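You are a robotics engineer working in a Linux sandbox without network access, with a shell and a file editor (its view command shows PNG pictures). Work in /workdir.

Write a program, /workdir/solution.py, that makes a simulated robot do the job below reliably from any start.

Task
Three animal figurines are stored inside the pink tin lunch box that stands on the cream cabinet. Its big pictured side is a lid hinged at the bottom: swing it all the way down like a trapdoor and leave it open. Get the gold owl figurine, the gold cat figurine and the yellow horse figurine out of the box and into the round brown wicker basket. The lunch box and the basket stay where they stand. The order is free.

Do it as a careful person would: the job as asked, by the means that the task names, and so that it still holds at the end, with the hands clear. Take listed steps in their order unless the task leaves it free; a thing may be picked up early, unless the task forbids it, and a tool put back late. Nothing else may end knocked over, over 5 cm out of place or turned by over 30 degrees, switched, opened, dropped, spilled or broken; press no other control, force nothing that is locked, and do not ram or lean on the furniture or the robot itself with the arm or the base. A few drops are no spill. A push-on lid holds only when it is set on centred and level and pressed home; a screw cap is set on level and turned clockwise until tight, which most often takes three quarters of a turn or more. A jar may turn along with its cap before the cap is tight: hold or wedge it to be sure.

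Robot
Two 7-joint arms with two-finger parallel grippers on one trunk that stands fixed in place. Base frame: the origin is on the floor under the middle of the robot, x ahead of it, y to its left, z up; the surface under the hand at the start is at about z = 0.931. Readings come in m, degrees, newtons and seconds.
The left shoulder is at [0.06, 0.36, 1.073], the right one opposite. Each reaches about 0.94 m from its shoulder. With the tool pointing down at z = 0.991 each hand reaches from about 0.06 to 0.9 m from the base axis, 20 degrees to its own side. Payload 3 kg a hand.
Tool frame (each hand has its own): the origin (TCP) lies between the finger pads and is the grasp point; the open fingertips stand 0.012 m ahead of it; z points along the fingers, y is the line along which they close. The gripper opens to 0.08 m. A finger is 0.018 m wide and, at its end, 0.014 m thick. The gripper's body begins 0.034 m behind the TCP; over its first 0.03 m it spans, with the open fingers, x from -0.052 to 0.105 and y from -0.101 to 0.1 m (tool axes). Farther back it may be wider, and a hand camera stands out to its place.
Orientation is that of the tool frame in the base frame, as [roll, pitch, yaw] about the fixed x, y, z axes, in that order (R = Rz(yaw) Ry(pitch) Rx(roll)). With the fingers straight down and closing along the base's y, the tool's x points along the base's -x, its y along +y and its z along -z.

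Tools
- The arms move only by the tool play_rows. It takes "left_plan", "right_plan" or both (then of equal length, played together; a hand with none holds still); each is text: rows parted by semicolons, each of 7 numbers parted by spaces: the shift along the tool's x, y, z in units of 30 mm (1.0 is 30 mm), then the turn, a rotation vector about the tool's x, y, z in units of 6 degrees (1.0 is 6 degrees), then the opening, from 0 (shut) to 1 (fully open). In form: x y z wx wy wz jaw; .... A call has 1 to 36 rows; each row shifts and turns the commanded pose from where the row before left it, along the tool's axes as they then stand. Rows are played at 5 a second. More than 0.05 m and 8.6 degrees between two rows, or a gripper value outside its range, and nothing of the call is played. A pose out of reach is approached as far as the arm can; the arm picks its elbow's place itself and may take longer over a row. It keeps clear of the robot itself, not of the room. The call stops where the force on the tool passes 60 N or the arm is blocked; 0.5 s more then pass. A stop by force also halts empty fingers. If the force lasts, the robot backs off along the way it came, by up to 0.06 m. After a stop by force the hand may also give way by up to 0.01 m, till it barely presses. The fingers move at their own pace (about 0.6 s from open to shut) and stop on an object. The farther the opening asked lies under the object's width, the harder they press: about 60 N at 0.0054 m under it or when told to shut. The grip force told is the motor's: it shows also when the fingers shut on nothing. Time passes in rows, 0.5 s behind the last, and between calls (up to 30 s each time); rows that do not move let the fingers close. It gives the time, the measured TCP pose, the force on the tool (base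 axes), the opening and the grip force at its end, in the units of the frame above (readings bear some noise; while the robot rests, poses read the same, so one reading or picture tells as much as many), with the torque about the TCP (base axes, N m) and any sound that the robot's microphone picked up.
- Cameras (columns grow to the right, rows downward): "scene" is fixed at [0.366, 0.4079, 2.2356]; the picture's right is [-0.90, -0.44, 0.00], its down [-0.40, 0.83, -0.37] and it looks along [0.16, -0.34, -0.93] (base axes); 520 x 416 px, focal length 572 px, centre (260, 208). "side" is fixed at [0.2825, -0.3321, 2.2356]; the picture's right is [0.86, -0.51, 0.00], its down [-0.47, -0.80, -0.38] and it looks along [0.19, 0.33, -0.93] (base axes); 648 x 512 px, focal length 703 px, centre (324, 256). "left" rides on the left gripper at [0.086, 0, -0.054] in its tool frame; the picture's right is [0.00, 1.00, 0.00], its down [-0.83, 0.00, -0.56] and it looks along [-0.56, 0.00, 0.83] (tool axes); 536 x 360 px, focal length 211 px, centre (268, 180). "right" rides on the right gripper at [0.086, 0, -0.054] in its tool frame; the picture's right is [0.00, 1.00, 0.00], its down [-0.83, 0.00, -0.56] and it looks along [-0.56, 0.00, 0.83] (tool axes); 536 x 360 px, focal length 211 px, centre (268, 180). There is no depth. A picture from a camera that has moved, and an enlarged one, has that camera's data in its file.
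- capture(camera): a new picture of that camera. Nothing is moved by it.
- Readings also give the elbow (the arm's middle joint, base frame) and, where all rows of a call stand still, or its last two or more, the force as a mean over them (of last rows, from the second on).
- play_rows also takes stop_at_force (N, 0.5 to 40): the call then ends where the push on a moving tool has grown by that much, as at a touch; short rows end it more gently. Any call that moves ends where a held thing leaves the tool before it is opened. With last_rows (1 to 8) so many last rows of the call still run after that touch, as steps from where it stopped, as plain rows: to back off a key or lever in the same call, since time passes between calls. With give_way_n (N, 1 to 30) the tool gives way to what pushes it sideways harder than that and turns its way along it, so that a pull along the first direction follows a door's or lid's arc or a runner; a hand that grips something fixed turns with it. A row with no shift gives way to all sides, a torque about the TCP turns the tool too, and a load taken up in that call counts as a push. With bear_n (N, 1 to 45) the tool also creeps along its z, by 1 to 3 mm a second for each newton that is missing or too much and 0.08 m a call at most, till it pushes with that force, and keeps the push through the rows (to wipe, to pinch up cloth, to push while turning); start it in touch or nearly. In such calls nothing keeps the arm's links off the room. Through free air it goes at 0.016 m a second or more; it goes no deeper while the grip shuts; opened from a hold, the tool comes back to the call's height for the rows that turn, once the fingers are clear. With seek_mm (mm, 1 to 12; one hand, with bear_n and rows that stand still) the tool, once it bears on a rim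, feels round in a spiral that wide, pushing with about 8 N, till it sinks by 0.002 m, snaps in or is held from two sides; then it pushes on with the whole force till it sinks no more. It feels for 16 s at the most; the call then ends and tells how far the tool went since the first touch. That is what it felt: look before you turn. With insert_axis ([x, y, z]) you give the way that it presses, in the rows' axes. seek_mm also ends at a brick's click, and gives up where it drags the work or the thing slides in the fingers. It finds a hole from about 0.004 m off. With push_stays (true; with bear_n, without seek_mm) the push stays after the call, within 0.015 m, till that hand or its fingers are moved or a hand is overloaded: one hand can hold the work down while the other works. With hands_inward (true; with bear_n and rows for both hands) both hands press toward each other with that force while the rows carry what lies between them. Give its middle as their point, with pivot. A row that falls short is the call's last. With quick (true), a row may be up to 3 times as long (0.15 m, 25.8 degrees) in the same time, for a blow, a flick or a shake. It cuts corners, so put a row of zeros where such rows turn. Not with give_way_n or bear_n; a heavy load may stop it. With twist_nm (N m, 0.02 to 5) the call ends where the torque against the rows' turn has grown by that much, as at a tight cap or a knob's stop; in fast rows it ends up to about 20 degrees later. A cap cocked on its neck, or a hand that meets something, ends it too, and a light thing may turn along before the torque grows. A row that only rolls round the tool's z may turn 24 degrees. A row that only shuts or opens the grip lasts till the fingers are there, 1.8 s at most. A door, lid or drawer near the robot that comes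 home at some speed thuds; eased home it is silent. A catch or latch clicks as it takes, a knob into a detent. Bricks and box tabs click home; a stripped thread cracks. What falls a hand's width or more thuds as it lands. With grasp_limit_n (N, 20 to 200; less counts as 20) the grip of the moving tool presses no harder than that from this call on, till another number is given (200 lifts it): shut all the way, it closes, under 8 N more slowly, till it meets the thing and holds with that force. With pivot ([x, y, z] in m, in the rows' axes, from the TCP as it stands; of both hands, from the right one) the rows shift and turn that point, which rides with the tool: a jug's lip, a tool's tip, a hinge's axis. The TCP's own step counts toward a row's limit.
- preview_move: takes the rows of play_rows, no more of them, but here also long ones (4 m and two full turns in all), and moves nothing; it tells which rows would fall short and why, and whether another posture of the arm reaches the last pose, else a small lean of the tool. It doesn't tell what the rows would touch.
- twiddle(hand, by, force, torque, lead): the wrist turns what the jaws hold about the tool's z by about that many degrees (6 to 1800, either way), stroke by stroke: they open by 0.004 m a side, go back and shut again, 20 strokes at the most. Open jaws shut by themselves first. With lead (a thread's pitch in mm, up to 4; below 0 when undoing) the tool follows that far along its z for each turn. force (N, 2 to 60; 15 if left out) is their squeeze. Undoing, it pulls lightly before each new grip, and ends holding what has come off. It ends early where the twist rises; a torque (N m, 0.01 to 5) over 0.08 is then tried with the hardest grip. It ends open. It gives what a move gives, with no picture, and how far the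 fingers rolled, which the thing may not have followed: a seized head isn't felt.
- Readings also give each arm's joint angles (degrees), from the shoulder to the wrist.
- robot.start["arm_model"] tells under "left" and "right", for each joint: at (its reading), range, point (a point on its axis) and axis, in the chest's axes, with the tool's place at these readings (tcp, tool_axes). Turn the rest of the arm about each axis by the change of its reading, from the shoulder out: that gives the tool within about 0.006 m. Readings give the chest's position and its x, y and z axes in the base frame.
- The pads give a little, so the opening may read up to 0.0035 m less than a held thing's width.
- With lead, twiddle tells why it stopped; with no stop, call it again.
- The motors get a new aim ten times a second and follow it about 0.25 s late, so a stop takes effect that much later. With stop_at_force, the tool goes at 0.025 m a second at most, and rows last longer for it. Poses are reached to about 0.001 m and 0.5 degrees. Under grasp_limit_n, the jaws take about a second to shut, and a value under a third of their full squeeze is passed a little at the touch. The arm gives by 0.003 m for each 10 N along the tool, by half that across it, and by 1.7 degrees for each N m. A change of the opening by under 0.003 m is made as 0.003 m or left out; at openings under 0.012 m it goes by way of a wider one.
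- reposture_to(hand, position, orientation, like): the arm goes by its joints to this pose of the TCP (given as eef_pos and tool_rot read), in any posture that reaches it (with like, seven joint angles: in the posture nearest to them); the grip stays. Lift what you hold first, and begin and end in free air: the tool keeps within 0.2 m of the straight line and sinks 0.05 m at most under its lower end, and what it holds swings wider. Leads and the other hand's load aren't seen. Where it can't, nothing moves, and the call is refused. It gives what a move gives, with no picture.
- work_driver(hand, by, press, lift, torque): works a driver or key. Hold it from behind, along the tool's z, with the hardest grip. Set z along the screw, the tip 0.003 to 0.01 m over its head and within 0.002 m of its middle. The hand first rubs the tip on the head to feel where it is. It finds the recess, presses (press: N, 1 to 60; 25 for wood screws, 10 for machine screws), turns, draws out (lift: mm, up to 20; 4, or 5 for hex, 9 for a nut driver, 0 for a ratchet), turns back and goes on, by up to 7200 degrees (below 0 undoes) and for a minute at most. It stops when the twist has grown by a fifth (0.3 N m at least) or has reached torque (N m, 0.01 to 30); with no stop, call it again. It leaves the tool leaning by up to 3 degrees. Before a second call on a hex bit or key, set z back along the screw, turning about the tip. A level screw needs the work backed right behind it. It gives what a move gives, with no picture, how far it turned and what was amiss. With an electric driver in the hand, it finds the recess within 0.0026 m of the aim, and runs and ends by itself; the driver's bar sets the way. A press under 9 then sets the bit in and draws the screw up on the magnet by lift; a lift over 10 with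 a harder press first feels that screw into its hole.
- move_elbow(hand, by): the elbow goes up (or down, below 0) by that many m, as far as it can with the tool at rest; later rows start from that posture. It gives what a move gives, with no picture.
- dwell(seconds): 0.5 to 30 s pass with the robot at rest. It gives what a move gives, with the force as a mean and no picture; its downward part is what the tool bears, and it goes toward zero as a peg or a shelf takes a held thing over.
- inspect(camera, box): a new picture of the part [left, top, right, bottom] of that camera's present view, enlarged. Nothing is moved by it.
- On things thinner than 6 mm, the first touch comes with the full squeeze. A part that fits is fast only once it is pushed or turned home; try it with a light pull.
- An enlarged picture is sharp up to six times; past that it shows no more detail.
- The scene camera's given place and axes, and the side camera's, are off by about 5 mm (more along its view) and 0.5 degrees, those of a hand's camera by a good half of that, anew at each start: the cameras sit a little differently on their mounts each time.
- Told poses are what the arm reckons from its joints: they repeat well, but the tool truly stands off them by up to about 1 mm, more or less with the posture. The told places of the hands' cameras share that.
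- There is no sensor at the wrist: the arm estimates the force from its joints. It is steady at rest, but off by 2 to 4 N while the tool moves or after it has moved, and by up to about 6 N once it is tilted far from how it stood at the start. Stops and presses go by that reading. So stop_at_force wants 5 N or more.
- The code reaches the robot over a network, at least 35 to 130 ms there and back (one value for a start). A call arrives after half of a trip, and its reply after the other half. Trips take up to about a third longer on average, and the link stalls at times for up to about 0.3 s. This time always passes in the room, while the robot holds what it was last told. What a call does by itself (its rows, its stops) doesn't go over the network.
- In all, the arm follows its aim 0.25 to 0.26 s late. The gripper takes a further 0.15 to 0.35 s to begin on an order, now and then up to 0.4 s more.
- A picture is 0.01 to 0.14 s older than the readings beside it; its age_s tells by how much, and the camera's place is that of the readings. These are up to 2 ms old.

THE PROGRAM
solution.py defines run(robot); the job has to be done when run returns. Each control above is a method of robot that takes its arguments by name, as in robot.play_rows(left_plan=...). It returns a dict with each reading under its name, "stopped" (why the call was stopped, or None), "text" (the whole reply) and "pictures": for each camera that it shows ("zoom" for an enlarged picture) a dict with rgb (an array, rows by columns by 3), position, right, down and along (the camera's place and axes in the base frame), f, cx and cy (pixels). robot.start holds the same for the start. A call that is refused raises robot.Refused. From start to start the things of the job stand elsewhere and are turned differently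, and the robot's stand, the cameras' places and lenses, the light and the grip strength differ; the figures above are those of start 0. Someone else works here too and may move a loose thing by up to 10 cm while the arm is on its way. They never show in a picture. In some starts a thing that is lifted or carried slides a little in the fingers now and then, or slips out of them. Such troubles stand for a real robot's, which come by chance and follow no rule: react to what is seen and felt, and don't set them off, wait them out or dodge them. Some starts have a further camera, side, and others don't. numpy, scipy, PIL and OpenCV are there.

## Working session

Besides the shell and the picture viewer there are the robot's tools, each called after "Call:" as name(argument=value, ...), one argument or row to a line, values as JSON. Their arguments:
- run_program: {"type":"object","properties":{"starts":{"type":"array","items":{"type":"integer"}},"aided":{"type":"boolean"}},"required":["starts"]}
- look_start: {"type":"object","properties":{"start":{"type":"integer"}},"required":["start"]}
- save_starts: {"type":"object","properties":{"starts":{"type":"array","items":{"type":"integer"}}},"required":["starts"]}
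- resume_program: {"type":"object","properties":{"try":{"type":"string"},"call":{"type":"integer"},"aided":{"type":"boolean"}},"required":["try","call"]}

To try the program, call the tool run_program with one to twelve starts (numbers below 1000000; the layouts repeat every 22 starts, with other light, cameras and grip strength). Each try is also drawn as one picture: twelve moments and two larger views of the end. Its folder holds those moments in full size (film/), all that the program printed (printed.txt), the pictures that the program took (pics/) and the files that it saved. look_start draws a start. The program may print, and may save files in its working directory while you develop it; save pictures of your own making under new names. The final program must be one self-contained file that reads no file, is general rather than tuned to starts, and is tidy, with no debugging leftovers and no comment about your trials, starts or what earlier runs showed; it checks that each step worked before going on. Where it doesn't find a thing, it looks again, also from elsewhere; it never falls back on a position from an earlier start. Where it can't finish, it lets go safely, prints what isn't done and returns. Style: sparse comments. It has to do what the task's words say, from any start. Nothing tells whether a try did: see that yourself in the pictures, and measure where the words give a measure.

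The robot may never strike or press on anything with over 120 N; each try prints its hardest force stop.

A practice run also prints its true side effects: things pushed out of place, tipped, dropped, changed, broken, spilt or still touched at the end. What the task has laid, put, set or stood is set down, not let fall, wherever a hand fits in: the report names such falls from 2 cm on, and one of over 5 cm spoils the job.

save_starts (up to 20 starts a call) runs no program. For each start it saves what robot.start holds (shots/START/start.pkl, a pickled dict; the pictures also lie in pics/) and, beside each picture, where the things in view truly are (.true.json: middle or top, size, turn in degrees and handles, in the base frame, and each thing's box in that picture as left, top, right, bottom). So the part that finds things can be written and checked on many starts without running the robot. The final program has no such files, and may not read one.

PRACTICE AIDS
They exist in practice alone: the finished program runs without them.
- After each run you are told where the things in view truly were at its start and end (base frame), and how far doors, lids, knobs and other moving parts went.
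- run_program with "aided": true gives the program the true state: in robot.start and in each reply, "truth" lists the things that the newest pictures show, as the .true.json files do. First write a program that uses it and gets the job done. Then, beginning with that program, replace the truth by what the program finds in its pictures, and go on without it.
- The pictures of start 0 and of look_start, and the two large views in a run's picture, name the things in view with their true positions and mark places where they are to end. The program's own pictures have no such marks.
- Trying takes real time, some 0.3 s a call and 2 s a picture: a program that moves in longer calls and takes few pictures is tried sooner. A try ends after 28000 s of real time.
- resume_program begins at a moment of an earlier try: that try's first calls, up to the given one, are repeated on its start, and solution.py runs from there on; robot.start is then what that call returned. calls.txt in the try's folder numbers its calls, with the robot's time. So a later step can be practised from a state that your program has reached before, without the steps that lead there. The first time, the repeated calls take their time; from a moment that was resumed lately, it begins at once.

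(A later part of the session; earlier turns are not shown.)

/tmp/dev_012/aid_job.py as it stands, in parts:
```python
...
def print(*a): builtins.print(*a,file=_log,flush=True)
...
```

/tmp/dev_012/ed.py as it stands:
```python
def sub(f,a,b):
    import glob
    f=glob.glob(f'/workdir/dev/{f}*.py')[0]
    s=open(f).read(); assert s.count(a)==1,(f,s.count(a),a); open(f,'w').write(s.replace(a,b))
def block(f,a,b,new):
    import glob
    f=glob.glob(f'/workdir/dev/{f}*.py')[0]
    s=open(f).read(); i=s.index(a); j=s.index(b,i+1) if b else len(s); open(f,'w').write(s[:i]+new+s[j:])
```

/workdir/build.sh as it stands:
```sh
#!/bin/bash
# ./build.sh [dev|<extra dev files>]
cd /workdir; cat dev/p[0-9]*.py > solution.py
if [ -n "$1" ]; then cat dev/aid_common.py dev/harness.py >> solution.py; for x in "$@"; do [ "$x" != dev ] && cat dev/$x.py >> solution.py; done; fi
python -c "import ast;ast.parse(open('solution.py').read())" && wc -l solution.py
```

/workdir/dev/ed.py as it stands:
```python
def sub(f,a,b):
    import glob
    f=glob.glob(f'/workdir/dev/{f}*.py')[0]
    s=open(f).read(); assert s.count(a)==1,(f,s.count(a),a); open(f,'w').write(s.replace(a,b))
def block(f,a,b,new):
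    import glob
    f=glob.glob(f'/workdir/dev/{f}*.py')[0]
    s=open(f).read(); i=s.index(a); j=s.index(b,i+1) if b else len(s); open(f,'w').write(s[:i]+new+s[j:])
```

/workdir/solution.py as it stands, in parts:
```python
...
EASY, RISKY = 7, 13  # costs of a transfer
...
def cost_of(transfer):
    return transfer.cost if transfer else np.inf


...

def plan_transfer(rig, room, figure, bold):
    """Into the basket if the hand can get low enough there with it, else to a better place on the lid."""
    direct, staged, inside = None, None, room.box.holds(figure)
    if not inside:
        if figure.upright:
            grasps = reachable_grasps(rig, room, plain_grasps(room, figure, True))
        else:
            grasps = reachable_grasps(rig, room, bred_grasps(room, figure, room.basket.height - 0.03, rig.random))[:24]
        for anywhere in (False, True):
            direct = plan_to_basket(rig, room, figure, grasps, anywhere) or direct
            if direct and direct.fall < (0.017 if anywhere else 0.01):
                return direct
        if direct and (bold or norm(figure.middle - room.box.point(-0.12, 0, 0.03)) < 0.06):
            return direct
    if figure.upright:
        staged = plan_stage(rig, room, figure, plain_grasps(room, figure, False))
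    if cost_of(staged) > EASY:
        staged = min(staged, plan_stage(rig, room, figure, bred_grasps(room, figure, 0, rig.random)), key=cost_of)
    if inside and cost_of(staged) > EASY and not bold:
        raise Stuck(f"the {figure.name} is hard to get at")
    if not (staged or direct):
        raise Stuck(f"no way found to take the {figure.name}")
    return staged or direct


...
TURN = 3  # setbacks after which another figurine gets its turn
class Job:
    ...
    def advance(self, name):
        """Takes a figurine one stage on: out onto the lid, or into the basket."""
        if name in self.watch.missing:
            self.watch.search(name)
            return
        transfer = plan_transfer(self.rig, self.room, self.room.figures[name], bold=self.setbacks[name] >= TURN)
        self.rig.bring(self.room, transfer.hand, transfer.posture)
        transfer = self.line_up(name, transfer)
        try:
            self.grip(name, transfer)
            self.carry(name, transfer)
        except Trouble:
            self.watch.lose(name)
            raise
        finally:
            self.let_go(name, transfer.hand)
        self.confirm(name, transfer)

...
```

Call:
run_program(
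  starts=[113,114,115,116,117,118,119,120,121,122,123,124],
)

```text
start 113: the program ran to its end; ended at 636 s after 381 calls; force stops 0; side effects: none; picture: runs/029_start113/film.png
truly, at the start (base frame, m): lunch box lid middle [0.623, 0.225, 1.031], turned to 7.2 degrees (shut 0.0, open 90.0); owl figurine middle [0.658, 0.29, 0.982], turned -90.0 degrees; wicker basket middle [0.823, -0.026, 0.986], turned -151.0 degrees; horse figurine middle [0.659, 0.225, 0.978], turned -90.0 degrees; cat figurine middle [0.659, 0.16, 0.985], turned -90.0 degrees; paperback book middle [0.542, 0.577, 1.071], turned 0.0 degrees; paperback book middle [0.546, 0.6, 1.071], turned 0.0 degrees; lunch box middle [0.68, 0.225, 1.045], turned -90.0 degrees; paperback book middle [0.545, 0.624, 1.071], turned 0.0 degrees; paperback book middle [0.539, 0.647, 1.071], turned 0.0 degrees; paperback book middle [0.542, 0.672, 1.071], turned 0.0 degrees
truly, at the end (base frame, m): lunch box lid middle [0.546, 0.225, 0.946], turned to 88.2 degrees (shut 0.0, open 90.0); owl figurine middle [0.816, -0.009, 0.964], turned 137.0 degrees; wicker basket middle [0.822, -0.027, 0.986], turned -151.0 degrees; horse figurine middle [0.783, -0.045, 0.98], turned -130.0 degrees; cat figurine middle [0.838, -0.052, 0.987], turned -86.0 degrees; paperback book middle [0.542, 0.577, 1.071], turned 0.0 degrees; paperback book middle [0.546, 0.6, 1.071], turned 0.0 degrees; paperback book middle [0.545, 0.624, 1.071], turned 0.0 degrees; paperback book middle [0.539, 0.647, 1.071], turned 0.0 degrees; paperback book middle [0.542, 0.672, 1.071], turned 0.0 degrees; paperback book middle [0.54, 0.695, 1.071], turned 0.0 degrees; paperback book middle [0.542, 0.72,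 1.071], turned 0.0 degrees
truly, parts that move: lunch box lid turns from 0 (shut) to 90 (open) degrees: 7.2 at the start, 7.2 to 88.2 on the way, 88.2 at the end
events: ["#115 line_up cat: the cat isn't where it was", '#126 plan_transfer : the cat is hard to get at', '#150 carry owl: the owl slid in the fingers', '#212 carry owl: stopped in row 13 (right hand): the held thing left the tool; the comm'] cpu 226

start 114: the program ran to its end; ended at 374 s after 246 calls; force stops 0; side effects: none; picture: runs/029_start114/film.png
truly, at the start (base frame, m): lunch box lid middle [0.767, 0.038, 1.017], turned to 7.0 degrees (shut 0.0, open 90.0); owl figurine middle [0.808, 0.1, 0.971], turned -94.0 degrees; wicker basket middle [0.76, -0.239, 0.972], turned -166.0 degrees; horse figurine middle [0.811, 0.035, 0.967], turned -94.0 degrees; cat figurine middle [0.799, -0.03, 0.974], turned -94.0 degrees; paperback book middle [0.608, 0.463, 1.052], turned -4.0 degrees; paperback book middle [0.615, 0.486, 1.052], turned -4.0 degrees; paperback book middle [0.615, 0.509, 1.052], turned -4.0 degrees; paperback book middle [0.611, 0.533, 1.052], turned -4.0 degrees
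truly, at the end (base frame, m): lunch box lid middle [0.691, 0.044, 0.932], turned to 88.2 degrees (shut 0.0, open 90.0); owl figurine middle [0.784, -0.214, 0.973], turned -99.0 degrees; wicker basket middle [0.761, -0.239, 0.972], turned -166.0 degrees; horse figurine middle [0.768, -0.263, 0.969], turned -107.0 degrees; cat figurine middle [0.736, -0.221, 0.976], turned -100.0 degrees; paperback book middle [0.608, 0.463, 1.052], turned -4.0 degrees; paperback book middle [0.615, 0.486, 1.052], turned -4.0 degrees; paperback book middle [0.615, 0.509, 1.052], turned -4.0 degrees; paperback book middle [0.611, 0.533, 1.052], turned -4.0 degrees; paperback book middle [0.616, 0.557, 1.052], turned -4.0 degrees; paperback book middle [0.616, 0.581, 1.052], turned -4.0 degrees; paperback book middle [0.62, 0.605, 1.052], turned -4.0 degrees
truly, parts that move: lunch box lid turns from 0 (shut) to 90 (open) degrees: 7 at the start, 7 to 88.2 on the way, 88.2 at the end
events: ['refused', "#76 line_up horse: the horse isn't where it was"] cpu 93

start 115: the program ran to its end; ended at 352 s after 229 calls; force stops 0; side effects: none; picture: runs/029_start115/film.png
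truly, at the start (base frame, m): lunch box lid middle [0.537, 0.092, 1.018], turned to 7.0 degrees (shut 0.0, open 90.0); owl figurine middle [0.575, 0.154, 0.975], turned -94.0 degrees; wicker basket middle [0.602, -0.223, 0.978], turned 134.0 degrees; horse figurine middle [0.578, 0.089, 0.971], turned -94.0 degrees; cat figurine middle [0.567, 0.024, 0.978], turned -94.0 degrees; compact disc case middle [0.553, 0.522, 1.291], turned -92.0 degrees; compact disc case middle [0.553, 0.522, 1.281], turned -96.0 degrees; paperback book middle [0.525, 0.447, 1.063], turned -4.0 degrees; lunch box middle [0.591, 0.088, 1.03], turned -94.0 degrees; paperback book middle [0.532, 0.469, 1.063], turned -4.0 degrees; paperback book middle [0.532, 0.493, 1.063], turned -4.0 degrees; paperback book middle [0.528, 0.516, 1.063], turned -4.0 degrees; paperback book middle [0.533, 0.541, 1.063], turned -4.0 degrees
truly, at the end (base frame, m): lunch box lid middle [0.466, 0.096, 0.937], turned to 88.2 degrees (shut 0.0, open 90.0); owl figurine middle [0.628, -0.201, 0.977], turned -94.0 degrees; wicker basket middle [0.602, -0.223, 0.978], turned 134.0 degrees; horse figurine middle [0.612, -0.25, 0.973], turned -93.0 degrees; cat figurine middle [0.569, -0.209, 0.98], turned -93.0 degrees; compact disc case middle [0.553, 0.522, 1.281], turned -96.0 degrees; compact disc case middle [0.553, 0.522, 1.291], turned -92.0 degrees; paperback book middle [0.525, 0.447, 1.063], turned -4.0 degrees; paperback book middle [0.532, 0.469, 1.063], turned -4.0 degrees; paperback book middle [0.532, 0.493, 1.063], turned -4.0 degrees; paperback book middle [0.528, 0.516, 1.063], turned -4.0 degrees; paperback book middle [0.533, 0.541, 1.063], turned -4.0 degrees; paperback book middle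 [0.533, 0.564, 1.063], turned -4.0 degrees; paperback book middle [0.538, 0.589, 1.063], turned -4.0 degrees; paperback book middle [0.541, 0.612, 1.063], turned -4.0 degrees
truly, parts that move: lunch box lid turns from 0 (shut) to 90 (open) degrees: 7 at the start, 7 to 88.2 on the way, 88.2 at the end
events: ['refused'] cpu 70

start 116: the program ran to its end; ended at 441 s after 290 calls; force stops 0; side effects: none; picture: runs/029_start116/film.png
truly, at the start (base frame, m): lunch box lid middle [0.592, 0.112, 1.015], turned to 7.0 degrees (shut 0.0, open 90.0); owl figurine middle [0.631, 0.175, 0.97], turned -94.0 degrees; wicker basket middle [0.491, -0.219, 0.975], turned 17.0 degrees; horse figurine middle [0.635, 0.109, 0.966], turned -94.0 degrees; cat figurine middle [0.623, 0.045, 0.973], turned -94.0 degrees; paperback book middle [0.591, 0.466, 1.057], turned -4.0 degrees; lunch box middle [0.648, 0.109, 1.028], turned -94.0 degrees; paperback book middle [0.597, 0.489, 1.057], turned -4.0 degrees; paperback book middle [0.597, 0.512, 1.057], turned -4.0 degrees; paperback book middle [0.593, 0.535, 1.057], turned -4.0 degrees; paperback book middle [0.598, 0.56, 1.057], turned -4.0 degrees; paperback book middle [0.597, 0.583, 1.057], turned -4.0 degrees; paperback book middle [0.601, 0.608, 1.057], turned -4.0 degrees; paperback book middle [0.605, 0.631, 1.057], turned -4.0 degrees
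truly, at the end (base frame, m): lunch box lid middle [0.518, 0.117, 0.932], turned to 88.2 degrees (shut 0.0, open 90.0); owl figurine middle [0.471, -0.249, 0.972], turned -96.0 degrees; wicker basket middle [0.488, -0.22, 0.975], turned 16.0 degrees; horse figurine middle [0.47, -0.195, 0.968], turned -97.0 degrees; cat figurine middle [0.516, -0.227, 0.975], turned -83.0 degrees; paperback book middle [0.591, 0.466, 1.057], turned -4.0 degrees; paperback book middle [0.597, 0.489, 1.057], turned -4.0 degrees; paperback book middle [0.597, 0.512, 1.057], turned -4.0 degrees; paperback book middle [0.593, 0.535, 1.057], turned -4.0 degrees; paperback book middle [0.598, 0.56, 1.057], turned -4.0 degrees; paperback book middle [0.597, 0.583, 1.057], turned -4.0 degrees; paperback book middle [0.601, 0.608, 1.057], turned -4.0 degrees; paperback book middle [0.605, 0.631, 1.057], turned -4.0 degrees
truly, parts that move: lunch box lid turns from 0 (shut) to 90 (open) degrees: 7 at the start, 7 to 88.2 on the way, 88.2 at the end
events: ['#166 carry cat: stopped in row 4 (right hand): the held thing left the tool; the comma'] cpu 122

start 117: the program ran to its end; ended at 366 s after 232 calls; force stops 0; side effects: none; picture: runs/029_start117/film.png
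truly, at the start (base frame, m): lunch box lid middle [0.835, 0.092, 1.012], turned to 7.0 degrees (shut 0.0, open 90.0); owl figurine middle [0.874, 0.154, 0.965], turned -94.0 degrees; wicker basket middle [0.81, -0.243, 0.97], turned 4.0 degrees; horse figurine middle [0.877, 0.089, 0.962], turned -94.0 degrees; cat figurine middle [0.864, 0.025, 0.968], turned -94.0 degrees; compact disc case middle [0.648, 0.537, 1.294], turned -96.0 degrees; compact disc case middle [0.648, 0.537, 1.283], turned -91.0 degrees; compact disc case middle [0.648, 0.537, 1.273], turned -96.0 degrees; paperback book middle [0.621, 0.461, 1.052], turned -4.0 degrees; paperback book middle [0.627, 0.484, 1.052], turned -4.0 degrees; paperback book middle [0.627, 0.507, 1.052], turned -4.0 degrees; paperback book middle [0.623, 0.531, 1.052], turned -4.0 degrees
truly, at the end (base frame, m): lunch box lid middle [0.762, 0.098, 0.929], turned to 88.2 degrees (shut 0.0, open 90.0); owl figurine middle [0.812, -0.276, 0.967], turned -155.0 degrees; wicker basket middle [0.808, -0.244, 0.97], turned 5.0 degrees; horse figurine middle [0.771, -0.244, 0.963], turned -93.0 degrees; cat figurine middle [0.823, -0.215, 0.97], turned -94.0 degrees; paperback book middle [0.621, 0.461, 1.052], turned -4.0 degrees; compact disc case middle [0.648, 0.537, 1.273], turned -96.0 degrees; compact disc case middle [0.648, 0.537, 1.283], turned -91.0 degrees; compact disc case middle [0.648, 0.537, 1.294], turned -96.0 degrees; paperback book middle [0.627, 0.484, 1.052], turned -4.0 degrees; paperback book middle [0.627, 0.507, 1.052], turned -4.0 degrees; paperback book middle [0.623, 0.531, 1.052], turned -4.0 degrees; paperback book middle [0.628, 0.556, 1.052], turned -4.0 degrees; paperback book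 middle [0.628, 0.579, 1.052], turned -4.0 degrees
truly, parts that move: lunch box lid turns from 0 (shut) to 90 (open) degrees: 7 at the start, 7 to 88.2 on the way, 88.2 at the end
events: [] cpu 70

start 118: the program ran to its end; ended at 738 s after 453 calls; force stops 0; side effects: none; picture: runs/029_start118/film.png
truly, at the start (base frame, m): lunch box lid middle [0.706, 0.277, 1.018], turned to 7.0 degrees (shut 0.0, open 90.0); owl figurine middle [0.735, 0.344, 0.972], turned -86.0 degrees; wicker basket middle [0.849, -0.07, 0.975], turned -46.0 degrees; horse figurine middle [0.748, 0.28, 0.968], turned -86.0 degrees; cat figurine middle [0.745, 0.214, 0.975], turned -86.0 degrees; compact disc case middle [0.508, 0.629, 1.307], turned -89.0 degrees; compact disc case middle [0.508, 0.629, 1.297], turned -87.0 degrees; compact disc case middle [0.508, 0.629, 1.287], turned -83.0 degrees; compact disc case middle [0.508, 0.629, 1.277], turned -87.0 degrees; paperback book middle [0.492, 0.55, 1.057], turned 4.0 degrees; paperback book middle [0.495, 0.574, 1.057], turned 4.0 degrees; paperback book middle [0.492, 0.597, 1.057], turned 4.0 degrees; paperback book middle [0.485, 0.619, 1.057], turned 4.0 degrees; paperback book middle [0.486, 0.645, 1.057], turned 4.0 degrees
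truly, at the end (base frame, m): lunch box lid middle [0.637, 0.268, 0.935], turned to 88.2 degrees (shut 0.0, open 90.0); owl figurine middle [0.846, -0.042, 0.962], turned 9.0 degrees; wicker basket middle [0.847, -0.074, 0.975], turned -48.0 degrees; horse figurine middle [0.804, -0.068, 0.97], turned -75.0 degrees; cat figurine middle [0.852, -0.09, 0.953], turned 178.0 degrees; paperback book middle [0.492, 0.55, 1.057], turned 4.0 degrees; compact disc case middle [0.508, 0.629, 1.277], turned -87.0 degrees; compact disc case middle [0.508, 0.629, 1.287], turned -83.0 degrees; compact disc case middle [0.508, 0.629, 1.297], turned -87.0 degrees; paperback book middle [0.495, 0.574, 1.057], turned 4.0 degrees; compact disc case middle [0.508, 0.629, 1.307], turned -89.0 degrees; paperback book middle [0.492, 0.597, 1.057], turned 4.0 degrees; paperback book middle [0.485, 0.619, 1.057], turned 4.0 degrees; paperback book middle [0.486, 0.645, 1.057], turned 4.0 degrees; paperback book middle [0.483, 0.668, 1.057], turned 4.0 degrees; paperback book middle [0.483, 0.693, 1.057], turned 4.0 degrees
truly, parts that move: lunch box lid turns from 0 (shut) to 90 (open) degrees: 7 at the start, 7 to 88.2 on the way, 88.2 at the end
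events: ['refused', '#154 carry cat: stopped in row 4 (right hand): the held thing left the tool; the comma', '#194 carry cat: stopped in row 5 (right hand): the held thing left the tool; the comma', '#314 carry owl: stopped in row 8 (right hand): the held thing left the tool; the comma', "#378 grip owl: the owl wasn't gripped", 'refused'] cpu 216

start 119: the program ran to its end; ended at 901 s after 519 calls; force stops 0; side effects: none; picture: runs/029_start119/film.png
truly, at the start (base frame, m): lunch box lid middle [0.713, 0.105, 1.017], turned to 7.0 degrees (shut 0.0, open 90.0); owl figurine middle [0.749, 0.169, 0.973], turned -92.0 degrees; wicker basket middle [0.691, -0.188, 0.978], turned 18.0 degrees; horse figurine middle [0.754, 0.104, 0.97], turned -92.0 degrees; cat figurine middle [0.746, 0.039, 0.977], turned -92.0 degrees; paperback book middle [0.576, 0.486, 1.062], turned -2.0 degrees; paperback book middle [0.576, 0.51, 1.062], turned -2.0 degrees; paperback book middle [0.571, 0.533, 1.062], turned -2.0 degrees; paperback book middle [0.575, 0.558, 1.062], turned -2.0 degrees; paperback book middle [0.574, 0.581, 1.062], turned -2.0 degrees; lunch box middle [0.767, 0.104, 1.029], turned -92.0 degrees; paperback book middle [0.577, 0.606, 1.062], turned -2.0 degrees; paperback book middle [0.58, 0.629, 1.062], turned -2.0 degrees
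truly, at the end (base frame, m): lunch box lid middle [0.642, 0.105, 0.935], turned to 88.2 degrees (shut 0.0, open 90.0); owl figurine middle [0.703, -0.225, 0.951], turned 104.0 degrees; wicker basket middle [0.695, -0.192, 0.978], turned 18.0 degrees; horse figurine middle [0.666, -0.181, 0.946], turned -116.0 degrees; cat figurine middle [0.722, -0.169, 0.979], turned -55.0 degrees; paperback book middle [0.576, 0.486, 1.062], turned -2.0 degrees; paperback book middle [0.576, 0.51, 1.062], turned -2.0 degrees; paperback book middle [0.571, 0.533, 1.062], turned -2.0 degrees; paperback book middle [0.575, 0.558, 1.062], turned -2.0 degrees; paperback book middle [0.574, 0.581, 1.062], turned -2.0 degrees; paperback book middle [0.577, 0.606, 1.062], turned -2.0 degrees; paperback book middle [0.58, 0.629, 1.062], turned -2.0 degrees
truly, parts that move: lunch box lid turns from 0 (shut) to 90 (open) degrees: 7 at the start, 7 to 88.2 on the way, 88.2 at the end
events: ['#88 carry horse: stopped in row 4 (right hand): the held thing left the tool; the comma', '#126 carry horse: the horse slid in the fingers', '#172 carry horse: stopped in row 3 (right hand): the held thing left the tool; the comma', '#195 plan_transfer : the cat is hard to get at', '#218 carry owl: the owl slid in the fingers', '#250 carry owl: stopped in row 6 (left hand): the held thing left the tool; the comman', '#322 carry owl: stopped in row 6 (right hand): the held thing left the tool; the comma', "#358 grip horse: the horse wasn't gripped"] cpu 309

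start 120: the program ran to its end; ended at 355 s after 232 calls; force stops 0; side effects: none; picture: runs/029_start120/film.png
truly, at the start (base frame, m): lunch box lid middle [0.575, 0.214, 1.02], turned to 7.0 degrees (shut 0.0, open 90.0); owl figurine middle [0.605, 0.28, 0.977], turned -88.0 degrees; wicker basket middle [0.846, -0.091, 0.983], turned -147.0 degrees; horse figurine middle [0.615, 0.216, 0.974], turned -88.0 degrees; cat figurine middle [0.612, 0.151, 0.981], turned -88.0 degrees; paperback book middle [0.522, 0.565, 1.064], turned 2.0 degrees; lunch box middle [0.628, 0.216, 1.032], turned -88.0 degrees; paperback book middle [0.526, 0.589, 1.064], turned 2.0 degrees; paperback book middle [0.524, 0.612, 1.064], turned 2.0 degrees; paperback book middle [0.517, 0.635, 1.064], turned 2.0 degrees; paperback book middle [0.519, 0.66, 1.064], turned 2.0 degrees; paperback book middle [0.516, 0.683, 1.064], turned 2.0 degrees; paperback book middle [0.518, 0.708, 1.064], turned 2.0 degrees
truly, at the end (base frame, m): lunch box lid middle [0.503, 0.212, 0.94], turned to 88.2 degrees (shut 0.0, open 90.0); owl figurine middle [0.858, -0.065, 0.98], turned -70.0 degrees; wicker basket middle [0.845, -0.094, 0.983], turned -147.0 degrees; horse figurine middle [0.806, -0.094, 0.976], turned -90.0 degrees; cat figurine middle [0.847, -0.12, 0.983], turned -104.0 degrees; paperback book middle [0.522, 0.565, 1.064], turned 2.0 degrees; paperback book middle [0.526, 0.589, 1.064], turned 2.0 degrees; paperback book middle [0.524, 0.612, 1.064], turned 2.0 degrees; paperback book middle [0.517, 0.635, 1.064], turned 2.0 degrees; paperback book middle [0.519, 0.66, 1.064], turned 2.0 degrees; paperback book middle [0.516, 0.683, 1.064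], turned 2.0 degrees; paperback book middle [0.518, 0.708, 1.064], turned 2.0 degrees; paperback book middle [0.519, 0.731, 1.064], turned 2.0 degrees
truly, parts that move: lunch box lid turns from 0 (shut) to 90 (open) degrees: 7 at the start, 7 to 88.2 on the way, 88.2 at the end
events: [] cpu 67

start 121: the program ran to its end; ended at 558 s after 363 calls; force stops 0; side effects: none; picture: runs/029_start121/film.png
truly, at the start (base frame, m): lunch box lid middle [0.839, 0.192, 1.015], turned to 7.0 degrees (shut 0.0, open 90.0); owl figurine middle [0.876, 0.256, 0.969], turned -92.0 degrees; wicker basket middle [0.775, -0.11, 0.972], turned -139.0 degrees; horse figurine middle [0.882, 0.19, 0.965], turned -92.0 degrees; cat figurine middle [0.872, 0.126, 0.972], turned -92.0 degrees; paperback book middle [0.591, 0.552, 1.056], turned -2.0 degrees; paperback book middle [0.597, 0.575, 1.056], turned -2.0 degrees; paperback book middle [0.596, 0.598, 1.056], turned -2.0 degrees; paperback book middle [0.591, 0.621, 1.056], turned -2.0 degrees
truly, at the end (base frame, m): lunch box lid middle [0.764, 0.194, 0.932], turned to 88.2 degrees (shut 0.0, open 90.0); owl figurine middle [0.741, -0.083, 0.975], turned -130.0 degrees; wicker basket middle [0.772, -0.11, 0.971], turned -138.0 degrees; horse figurine middle [0.791, -0.099, 0.941], turned 123.0 degrees; cat figurine middle [0.771, -0.139, 0.974], turned -136.0 degrees; paperback book middle [0.591, 0.552, 1.056], turned -2.0 degrees; paperback book middle [0.597, 0.575, 1.056], turned -2.0 degrees; paperback book middle [0.596, 0.598, 1.056], turned -2.0 degrees; paperback book middle [0.591, 0.621, 1.056], turned -2.0 degrees; paperback book middle [0.595, 0.646, 1.056],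 turned -2.0 degrees
truly, parts that move: lunch box lid turns from 0 (shut) to 90 (open) degrees: 7 at the start, 7 to 88.2 on the way, 88.2 at the end
events: ["#79 line_up horse: the horse isn't where it was", '#116 carry horse: stopped in row 5 (left hand): the held thing left the tool; the comman', '#205 carry cat: stopped in row 4 (left hand): the held thing left the tool; the comman', '#239 carry cat: stopped in row 5 (left hand): the held thing left the tool; the comman'] cpu 182

start 122: the program ran to its end; ended at 365 s after 211 calls; force stops 0; side effects: none; picture: runs/029_start122/film.png
truly, at the start (base frame, m): lunch box lid middle [0.762, 0.084, 1.022], turned to 7.0 degrees (shut 0.0, open 90.0); owl figurine middle [0.801, 0.146, 0.976], turned -94.0 degrees; wicker basket middle [0.855, -0.146, 0.982], turned -13.0 degrees; horse figurine middle [0.805, 0.081, 0.972], turned -94.0 degrees; cat figurine middle [0.793, 0.017, 0.979], turned -94.0 degrees; paperback book middle [0.595, 0.482, 1.063], turned -4.0 degrees; paperback book middle [0.601, 0.505, 1.063], turned -4.0 degrees; paperback book middle [0.601, 0.528, 1.063], turned -4.0 degrees; paperback book middle [0.596, 0.551, 1.063], turned -4.0 degrees; paperback book middle [0.601, 0.576, 1.063], turned -4.0 degrees
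truly, at the end (base frame, m): lunch box lid middle [0.687, 0.088, 0.939], turned to 88.2 degrees (shut 0.0, open 90.0); owl figurine middle [0.859, -0.128, 0.978], turned -10.0 degrees; wicker basket middle [0.85, -0.147, 0.982], turned -10.0 degrees; horse figurine middle [0.815, -0.147, 0.974], turned -91.0 degrees; cat figurine middle [0.86, -0.172, 0.981], turned -93.0 degrees; paperback book middle [0.595, 0.482, 1.063], turned -4.0 degrees; paperback book middle [0.601, 0.505, 1.063], turned -4.0 degrees; paperback book middle [0.601, 0.528, 1.063], turned -4.0 degrees; paperback book middle [0.596, 0.551, 1.063], turned -4.0 degrees; paperback book middle [0.601, 0.576, 1.063], turned -4.0 degrees; paperback book middle [0.601, 0.599, 1.063], turned -4.0 degrees; paperback book middle [0.605, 0.624, 1.063], turned -4.0 degrees; paperback book middle [0.608, 0.647, 1.063], turned -4.0 degrees
truly, parts that move: lunch box lid turns from 0 (shut) to 90 (open) degrees: 7 at the start, 7 to 88.2 on the way, 88.2 at the end
events: ['refused'] cpu 77

start 123: the program ran to its end; ended at 366 s after 248 calls; force stops 0; side effects: none; picture: runs/029_start123/film.png
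truly, at the start (base frame, m): lunch box lid middle [0.664, 0.254, 1.024], turned to 7.0 degrees (shut 0.0, open 90.0); owl figurine middle [0.691, 0.322, 0.979], turned -84.0 degrees; wicker basket middle [0.614, -0.055, 0.982], turned 62.0 degrees; horse figurine middle [0.706, 0.258, 0.976], turned -84.0 degrees; cat figurine middle [0.707, 0.193, 0.983], turned -84.0 degrees; paperback book middle [0.468, 0.587, 1.065], turned 6.0 degrees; paperback book middle [0.47, 0.61, 1.065], turned 6.0 degrees; paperback book middle [0.466, 0.633, 1.065], turned 6.0 degrees; lunch box middle [0.719, 0.26, 1.037], turned -84.0 degrees; paperback book middle [0.458, 0.656, 1.065], turned 6.0 degrees
truly, at the end (base frame, m): lunch box lid middle [0.59, 0.245, 0.942], turned to 88.2 degrees (shut 0.0, open 90.0); owl figurine middle [0.579, -0.071, 0.981], turned -14.0 degrees; wicker basket middle [0.614, -0.055, 0.982], turned 63.0 degrees; horse figurine middle [0.622, -0.029, 0.977], turned -87.0 degrees; cat figurine middle [0.627, -0.082, 0.984], turned -83.0 degrees; paperback book middle [0.468, 0.587, 1.065], turned 6.0 degrees; paperback book middle [0.47, 0.61, 1.065], turned 6.0 degrees; paperback book middle [0.466, 0.633, 1.065], turned 6.0 degrees; paperback book middle [0.458, 0.656, 1.065], turned 6.0 degrees; paperback book middle [0.459, 0.681, 1.065], turned 6.0 degrees; paperback book middle [0.454, 0.704, 1.065], turned 6.0 degrees
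truly, parts that move: lunch box lid turns from 0 (shut) to 90 (open) degrees: 7 at the start, 7 to 88.2 on the way, 88.2 at the end
events: ['#59 carry horse: stopped in row 5 (left hand): the held thing left the tool; the comman', 'refused'] cpu 78

start 124: the program ran to its end; ended at 354 s after 229 calls; force stops 0; side effects: none; picture: runs/029_start124/film.png
truly, at the start (base frame, m): lunch box lid middle [0.767, 0.081, 1.014], turned to 7.0 degrees (shut 0.0, open 90.0); owl figurine middle [0.808, 0.143, 0.97], turned -95.0 degrees; wicker basket middle [0.583, -0.144, 0.972], turned 159.0 degrees; horse figurine middle [0.81, 0.077, 0.966], turned -95.0 degrees; cat figurine middle [0.798, 0.013, 0.973], turned -95.0 degrees; paperback book middle [0.606, 0.42, 1.056], turned -5.0 degrees; paperback book middle [0.613, 0.443, 1.056], turned -5.0 degrees; paperback book middle [0.614, 0.466, 1.056], turned -5.0 degrees; paperback book middle [0.61, 0.49, 1.056], turned -5.0 degrees; paperback book middle [0.616, 0.514, 1.056], turned -5.0 degrees; paperback book middle [0.616, 0.538, 1.056], turned -5.0 degrees; paperback book middle [0.621, 0.562, 1.056], turned -5.0 degrees; paperback book middle [0.625, 0.585, 1.056], turned -5.0 degrees
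truly, at the end (base frame, m): lunch box lid middle [0.693, 0.087, 0.931], turned to 88.2 degrees (shut 0.0, open 90.0); owl figurine middle [0.579, -0.109, 0.972], turned -94.0 degrees; wicker basket middle [0.584, -0.143, 0.972], turned 159.0 degrees; horse figurine middle [0.609, -0.142, 0.968], turned -98.0 degrees; cat figurine middle [0.576, -0.176, 0.975], turned -149.0 degrees; paperback book middle [0.606, 0.42, 1.056], turned -5.0 degrees; paperback book middle [0.613, 0.443, 1.056], turned -5.0 degrees; paperback book middle [0.61, 0.49, 1.056], turned -5.0 degrees; paperback book middle [0.614, 0.466, 1.056], turned -5.0 degrees; paperback book middle [0.616, 0.514, 1.056], turned -5.0 degrees; paperback book middle [0.616, 0.538, 1.056], turned -5.0 degrees; paperback book middle [0.621, 0.562, 1.056], turned -5.0 degrees; paperback book middle [0.625, 0.585, 1.056], turned -5.0 degrees
truly, parts that move: lunch box lid turns from 0 (shut) to 90 (open) degrees: 7 at the start, 7 to 88.2 on the way, 88.2 at the end
events: [] cpu 68
```

View /workdir/runs/029_start119/film.png

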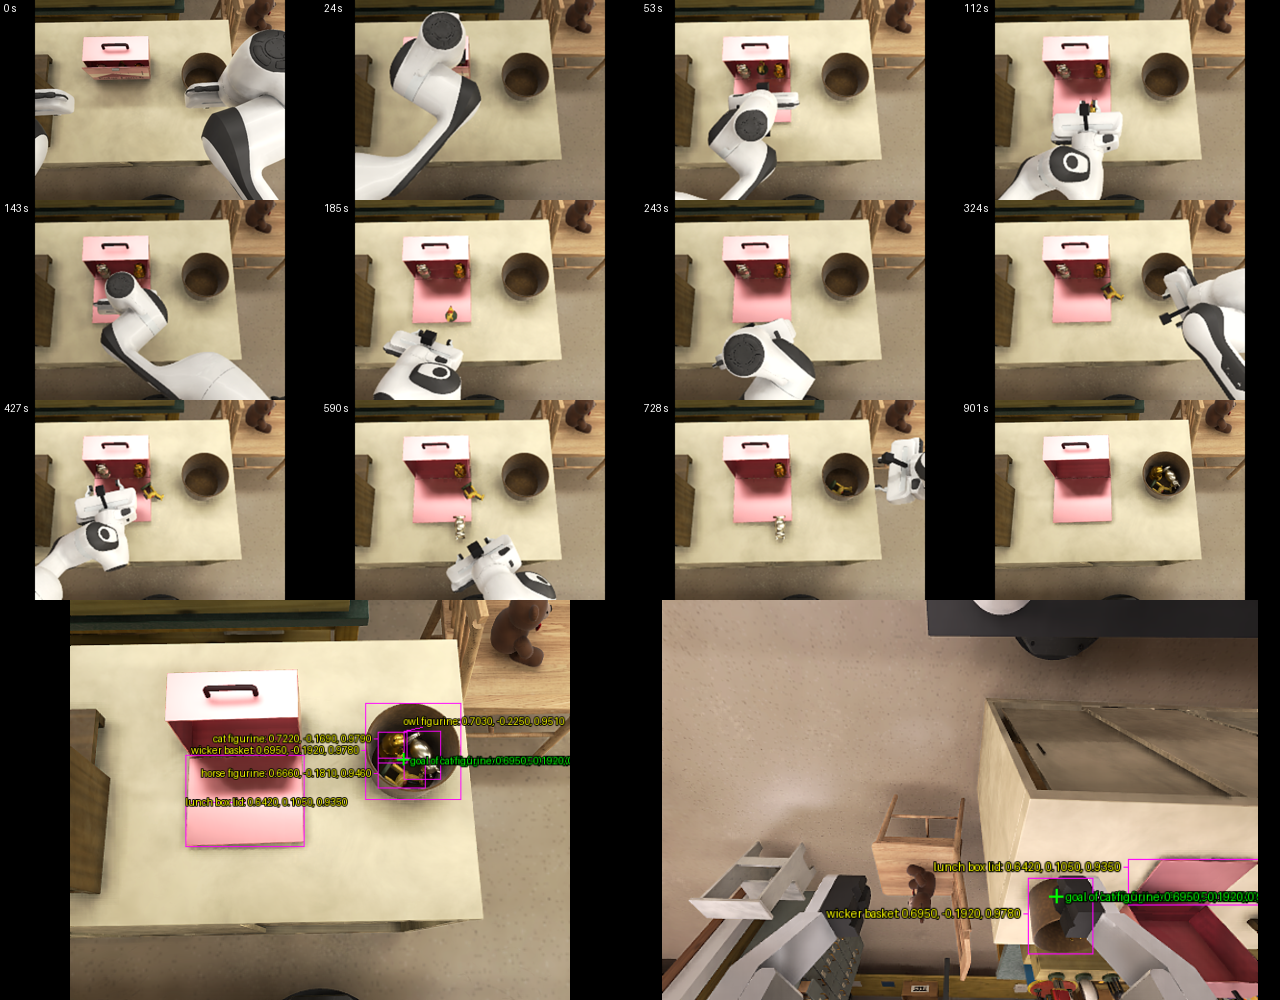

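```bash
cd /workdir && cp dev/p[0-9]*.py bak/ && cat dev/summ.sh; for s in 119 118; do echo == $s; grep -E "^plan_transfer|TROUBLE|^find_figure" runs/029_start$s/log.txt | grep -v "^advance" | cut -c1-150; done
```

```text
#!/bin/bash
for d in "$@"; do echo "== $d"; grep -v '^     \|^let_go [a-z]* [0-9]\|^grip [a-z]* [0-9]\|^line_up [a-z]* [0-9]\|^confirm\|^carry [a-z]* [0-9]\|^advance\|^best_fit\|^refit\|^plan_views\|^take_box\|^find_basket\|^find_furn\|^check\|^open_lid  [0-9]' $d/log.txt | cut -c1-170; done
== 119
find_figure  5.0s 0.83 cat at [0.747 0.039 0.967] up 1.00
find_figure  8.9s 0.72 horse at [0.761 0.104 0.967] up 1.00
find_figure  6.1s 0.65 owl at [0.749 0.17  0.967] up 1.00
plan_transfer  1.0s hand left lean 75 w 0.0111 open 0.0311 fall 0.000 cost -0.5 LID goal [0.579 0.066 1.002]
plan_transfer  1.4s hand right lean 0 w 0.0111 open 0.0311 fall 0.000 cost 1.0 BASKET goal [ 0.682 -0.16   0.999]
carry horse TROUBLE stopped in row 4 (right hand): the held thing left the tool; the commanded pose is now the measured one
find_figure  9.5s 0.74 horse at [0.581 0.074 0.975] up 1.00
find_figure  9.5s 0.67 horse at [0.582 0.075 0.975] up 1.00
plan_transfer  1.4s hand right lean 0 w 0.0110 open 0.0310 fall 0.000 cost 0.8 BASKET goal [ 0.7   -0.188  0.999]
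carry horse TROUBLE the horse slid in the fingers
find_figure  10.6s 0.69 horse at [0.449 0.175 0.939] up -0.34
find_figure  10.9s 0.74 horse at [0.45  0.174 0.938] up -0.32
plan_transfer  6.2s hand right lean 34 w 0.0418 open 0.0498 fall 0.003 cost 5.9 BASKET goal [ 0.673 -0.17   1.004]
carry horse TROUBLE stopped in row 3 (right hand): the held thing left the tool; the commanded pose is now the measured one
find_figure  11.0s 0.64 horse at [0.656 0.001 0.948] up -0.28
find_figure  12.8s 0.59 horse at [0.656 0.002 0.948] up -0.28
plan_transfer  TROUBLE the cat is hard to get at
plan_transfer  2.8s hand left lean 80 w 0.0345 open 0.0405 fall 0.000 cost 2.5 LID goal [0.601 0.065 1.003]
carry owl TROUBLE the owl slid in the fingers
find_figure  5.9s 0.65 owl at [0.75  0.171 0.967] up 1.00
plan_transfer  3.0s hand left lean 80 w 0.0345 open 0.0385 fall 0.000 cost 3.3 LID goal [0.6   0.064 1.003]
carry owl TROUBLE stopped in row 6 (left hand): the held thing left the tool; the commanded pose is now the measured one
find_figure  8.6s 0.70 owl at [0.713 0.176 0.97 ] up 1.00
find_figure  6.0s 0.63 owl at [0.713 0.176 0.97 ] up 1.00
plan_transfer  3.0s hand left lean 45 w 0.0346 open 0.0546 fall 0.000 cost -0.7 LID goal [0.604 0.063 1.002]
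plan_transfer  2.4s hand right lean 10 w 0.0346 open 0.0546 fall 0.000 cost 1.0 BASKET goal [ 0.672 -0.218  1.001]
carry owl TROUBLE stopped in row 6 (right hand): the held thing left the tool; the commanded pose is now the measured one
find_figure  9.7s 0.67 owl at [0.538 0.046 0.949] up -0.16
find_figure  7.8s 0.61 owl at [0.538 0.045 0.952] up -0.24
plan_transfer  11.0s hand right lean 1 w 0.0390 open 0.0484 fall 0.030 cost 16.3 BASKET goal [ 0.681 -0.207  1.015]
grip horse TROUBLE the horse wasn't gripped
find_figure  10.4s 0.67 horse at [0.655 0.001 0.947] up -0.29
find_figure  12.0s 0.64 horse at [0.656 0.001 0.947] up -0.28
plan_transfer  11.0s hand right lean 13 w 0.0433 open 0.0513 fall 0.030 cost 16.3 BASKET goal [ 0.686 -0.174  1.002]
find_figure  11.9s 0.68 horse at [ 0.662 -0.175  0.944] up -0.34
plan_transfer  6.0s hand right lean 52 w 0.0348 open 0.0428 fall 0.009 cost 4.7 BASKET goal [ 0.704 -0.172  1.002]
find_figure  8.4s 0.53 owl at [ 0.708 -0.22   0.951] up -0.08
plan_transfer  1.0s hand right lean 80 w 0.0303 open 0.0383 fall 0.000 cost 1.4 LID goal [0.598 0.063 1.004]
plan_transfer  1.8s hand right lean 1 w 0.0303 open 0.0503 fall 0.000 cost 2.6 BASKET goal [ 0.718 -0.168  0.998]
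== 118
find_figure  4.9s 0.85 cat at [0.745 0.212 0.966] up 1.00
find_figure  9.4s 0.74 horse at [0.754 0.279 0.965] up 1.00
find_figure  6.6s 0.64 owl at [0.734 0.342 0.966] up 1.00
plan_transfer  2.0s hand left lean 80 w 0.0106 open 0.0306 fall 0.000 cost 2.5 LID goal [0.579 0.218 0.998]
plan_transfer  1.0s hand right lean 10 w 0.0106 open 0.0306 fall 0.000 cost 1.5 BASKET goal [ 0.796 -0.071  0.998]
plan_transfer  2.0s hand left lean 50 w 0.0287 open 0.0367 fall 0.000 cost 2.8 LID goal [0.593 0.222 1.003]
plan_transfer  1.1s hand right lean 20 w 0.0287 open 0.0487 fall 0.000 cost 2.1 BASKET goal [ 0.849 -0.1    1.001]
carry cat TROUBLE stopped in row 4 (right hand): the held thing left the tool; the commanded pose is now the measured one
find_figure  4.8s 0.90 cat at [0.595 0.224 0.973] up 1.00
find_figure  5.2s 0.88 cat at [0.594 0.224 0.973] up 1.00
plan_transfer  1.2s hand right lean 30 w 0.0291 open 0.0491 fall 0.003 cost 1.9 BASKET goal [ 0.85  -0.101  1.005]
carry cat TROUBLE stopped in row 5 (right hand): the held thing left the tool; the commanded pose is now the measured one
find_figure  7.4s 1.04 cat at [0.492 0.261 0.947] up -0.11
find_figure  9.4s 0.92 cat at [0.492 0.261 0.947] up -0.12
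plan_transfer  6.5s hand right lean 48 w 0.0412 open 0.0522 fall 0.009 cost 6.0 BASKET goal [ 0.849 -0.099  1.011]
find_figure  6.7s 0.75 cat at [ 0.851 -0.099  0.953] up -0.06
find_figure  9.1s 0.63 horse at [ 0.808 -0.066  0.967] up 1.00
plan_transfer  2.0s hand left lean 80 w 0.0319 open 0.0399 fall 0.000 cost 2.0 LID goal [0.601 0.217 0.999]
plan_transfer  4.0s hand right lean 30 w 0.0319 open 0.0519 fall 0.016 cost 7.8 BASKET goal [ 0.853 -0.039  1.01 ]
carry owl TROUBLE stopped in row 8 (right hand): the held thing left the tool; the commanded pose is now the measured one
find_figure  9.4s 0.60 owl at [0.654 0.055 0.942] up -0.15
find_figure  8.5s 0.66 owl at [0.655 0.054 0.944] up -0.15
plan_transfer  12.3s hand left lean 1 w 0.0375 open 0.0455 fall 0.000 cost -0.9 LID goal [0.605 0.222 0.957]
plan_transfer  5.4s hand left lean 13 w 0.0388 open 0.0468 fall 0.022 cost 15.4 BASKET goal [ 0.837 -0.051  1.013]
grip owl TROUBLE the owl wasn't gripped
find_figure  10.2s 0.70 owl at [0.603 0.218 0.956] up -0.12
find_figure  7.7s 0.66 owl at [0.603 0.218 0.955] up -0.11
plan_transfer  5.4s hand left lean 11 w 0.0392 open 0.0472 fall 0.030 cost 19.0 BASKET goal [ 0.836 -0.049  1.01 ]
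find_figure  8.4s 0.46 owl at [ 0.845 -0.046  0.963] up -0.70
```

```bash
cd /workdir && grep -E "#(12[0-9]|35[5-9]) " runs/029_start119/log.txt | cut -c1-190; echo; grep -E "#(37[5-9]) " runs/029_start118/log.txt | cut -c1-190; grep -h "!!" runs/029_*/log.txt | cut -c1-220
```

```text
     #121 play r 205.1 [0.5616, 0.0768, 1.0657] F [-0.1, 0.1, -0.4] w 0.0313 q [42 21 -2 91  0 68 46]  gap 0.077 
     #122 play r 206.4 [0.5618, 0.0767, 1.0471] F [0.5, -0.1, 0.3] w 0.0313 q [42 22 -1 93  0 66 46]  gap 0.077 
     #123 play r 208.8 [0.5619, 0.0767, 1.0071] F [1.7, 0.1, -0.3] w 0.0313 q [42 24 -1 96  0 61 46]  gap 0.077 
     #124 play r 210.5 [0.5618, 0.0763, 1.0064] F [0.7, 0.4, -0.3] w 0.0109 q [42 24 -1 96  1 61 46]  gap 0.077 
     #125 play r 212.2 [0.5613, 0.0771, 1.1261] F [1.1, -0.1, 0.6] w 0.002 q [42 20 -1 84  0 76 46]  gap 0.077 
     #127 play r 214.8 [0.5615, 0.077, 1.1258] F [0.6, -0.4, 0.5] w 0.0119 q [42 20 -1 84  0 76 46]  gap 0.077 
     #128 play r 216.9 [0.5608, 0.0769, 1.2206] F [0.5, -0.3, -0.3] w 0.0119 q [41 22  0 66  0 91 46]  gap 0.077 
     #129 play r 219.1 [0.5608, 0.077, 1.2207] F [0.6, -0.2, -0.4] w 0.0799 q [41 22  0 66  0 92 46]  gap 0.077 
     #355 play r 619.8 [0.6697, 0.0135, 1.0941] F [0.4, -0.4, 0.1] w 0.049 q [33 31 -2 71  0 78  2]  gap 0.077 
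     #356 play r 622.3 [0.6709, 0.0096, 0.9939] F [1.5, 0.3, 0.8] w 0.049 q [33 34 -2 82  0 64  2]  gap 0.043 
     #357 play r 624.6 [0.672, 0.0089, 0.9546] F [1.6, 0.6, 1.1] w 0.049 q [33 36 -2 84  0 60  2]  gap 0.018 
     #358 play r 626.3 [0.6718, 0.0092, 0.9544] F [1.4, 0.2, 0.8] w 0.0459 q [33 36 -2 84  0 60  2]  gap 0.019 
     #359 play r 627.9 [0.6717, 0.0092, 0.9544] F [1.2, 0.4, 0.9] w 0.0581 q [33 36 -2 84  0 60  2]  gap 0.019 

     #375 play l 609.1 [0.6296, 0.2168, 1.0241] F [1.2, -0.5, 0.7] w 0.0469 q [ 25  17 -11 102  -2  75  40]  gap 0.068 
     #376 play l 610.3 [0.6263, 0.2184, 1.005] F [0.2, -0.3, 0.3] w 0.0469 q [ 25  17 -11 104  -2  71  40]  gap 0.057 
     #377 play l 612.7 [0.6183, 0.2236, 0.965] F [0.7, -1.5, 0.5] w 0.0469 q [ 25  18 -11 109  -1  66  40]  gap 0.042 
     #378 play l 614.7 [0.6185, 0.2235, 0.9651] F [0.9, -1.1, 0.5] w 0.0297 q [ 25  18 -11 108  -2  66  40]  gap 0.041 
     #379 play l 616.2 [0.6185, 0.2235, 0.965] F [0.9, -1.2, 0.3] w 0.0416 q [ 25  18 -11 108  -2  66  40]  gap 0.041 
   !! reposture_to was refused: it found no way there; nothing moved
   !! reposture_to was refused: it found no way there; nothing moved
   !! reposture_to was refused: it found no way there; nothing moved
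   !! reposture_to was refused: it found no way there; nothing moved
   !! reposture_to was refused: it found no way there; nothing moved
   !! reposture_to was refused: it found no way there; nothing moved
```

```bash
cd /workdir && cat > /tmp/e.py <<'EOF'
import sys; sys.path.insert(0,'/workdir/dev')
from ed import *
sub('p5','''def plan_transfer(rig, room, figure, bold):
    """Into the basket if the hand can get low enough there with it, else to a better place on the lid."""
''','''def plan_transfer(rig, room, figure, turns_had):
    """Into the basket if the hand can get low enough there with it, else to a better place on the lid.
    The more turns the figurine has had, the harder the ways that are taken."""
''')
sub('p5','if direct and (bold or norm','if direct and (turns_had > 1 or norm')
sub('p5','cost_of(staged) > EASY and not bold:','cost_of(staged) > EASY and not turns_had:')
sub('p8','bold=self.setbacks[name] >= TURN)','self.setbacks[name] // TURN)')
EOF
python /tmp/e.py; ./build.sh; tail -c 300 solution.py | cat -A | tail -5; python -c "
s=open('/workdir/solution.py').read(); import re
print([i+1 for i,l in enumerate(s.split('\n')) if len(l)>120 or l!=l.rstrip()], len(re.findall(r'\n\n\n\n',s)))"; grep -n "#" solution.py | grep -v -- "-----"
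```

```text
2106 solution.py
    try:$
        job.work()$
    except Trouble as why:$
        print(f"Giving up: {why}.")$
    job.finish()$
[] 0
301:    leeway: float = 0.0  # how far the closing direction may differ from the bearing
313:    plump: bool = False  # the fingers find no hollows in it
534:    top: np.ndarray = None  # a frame on the cabinet's top
535:    edges: tuple = None  # its front, back and right edge in that frame
819:EASY, RISKY = 7, 13  # costs of a transfer
838:    # Half way down the hand stands still and the opening fingers lower the lid; this keeps the palm off the top.
875:    basket: Basket = None  # where the basket stood when a goal in it was chosen
1122:    # A foot that touches the lid's edge would take the box along, so it is swung inward before the lift.
1343:    share: float = 0.0  # of the visible outline that met an edge
1629:        # The owl mirrors what is round it and has no colour to go by.
1873:            # Unless it shows beside the basket, it lies hidden under the others.
1889:TURN = 3  # setbacks after which another figurine gets its turn
```

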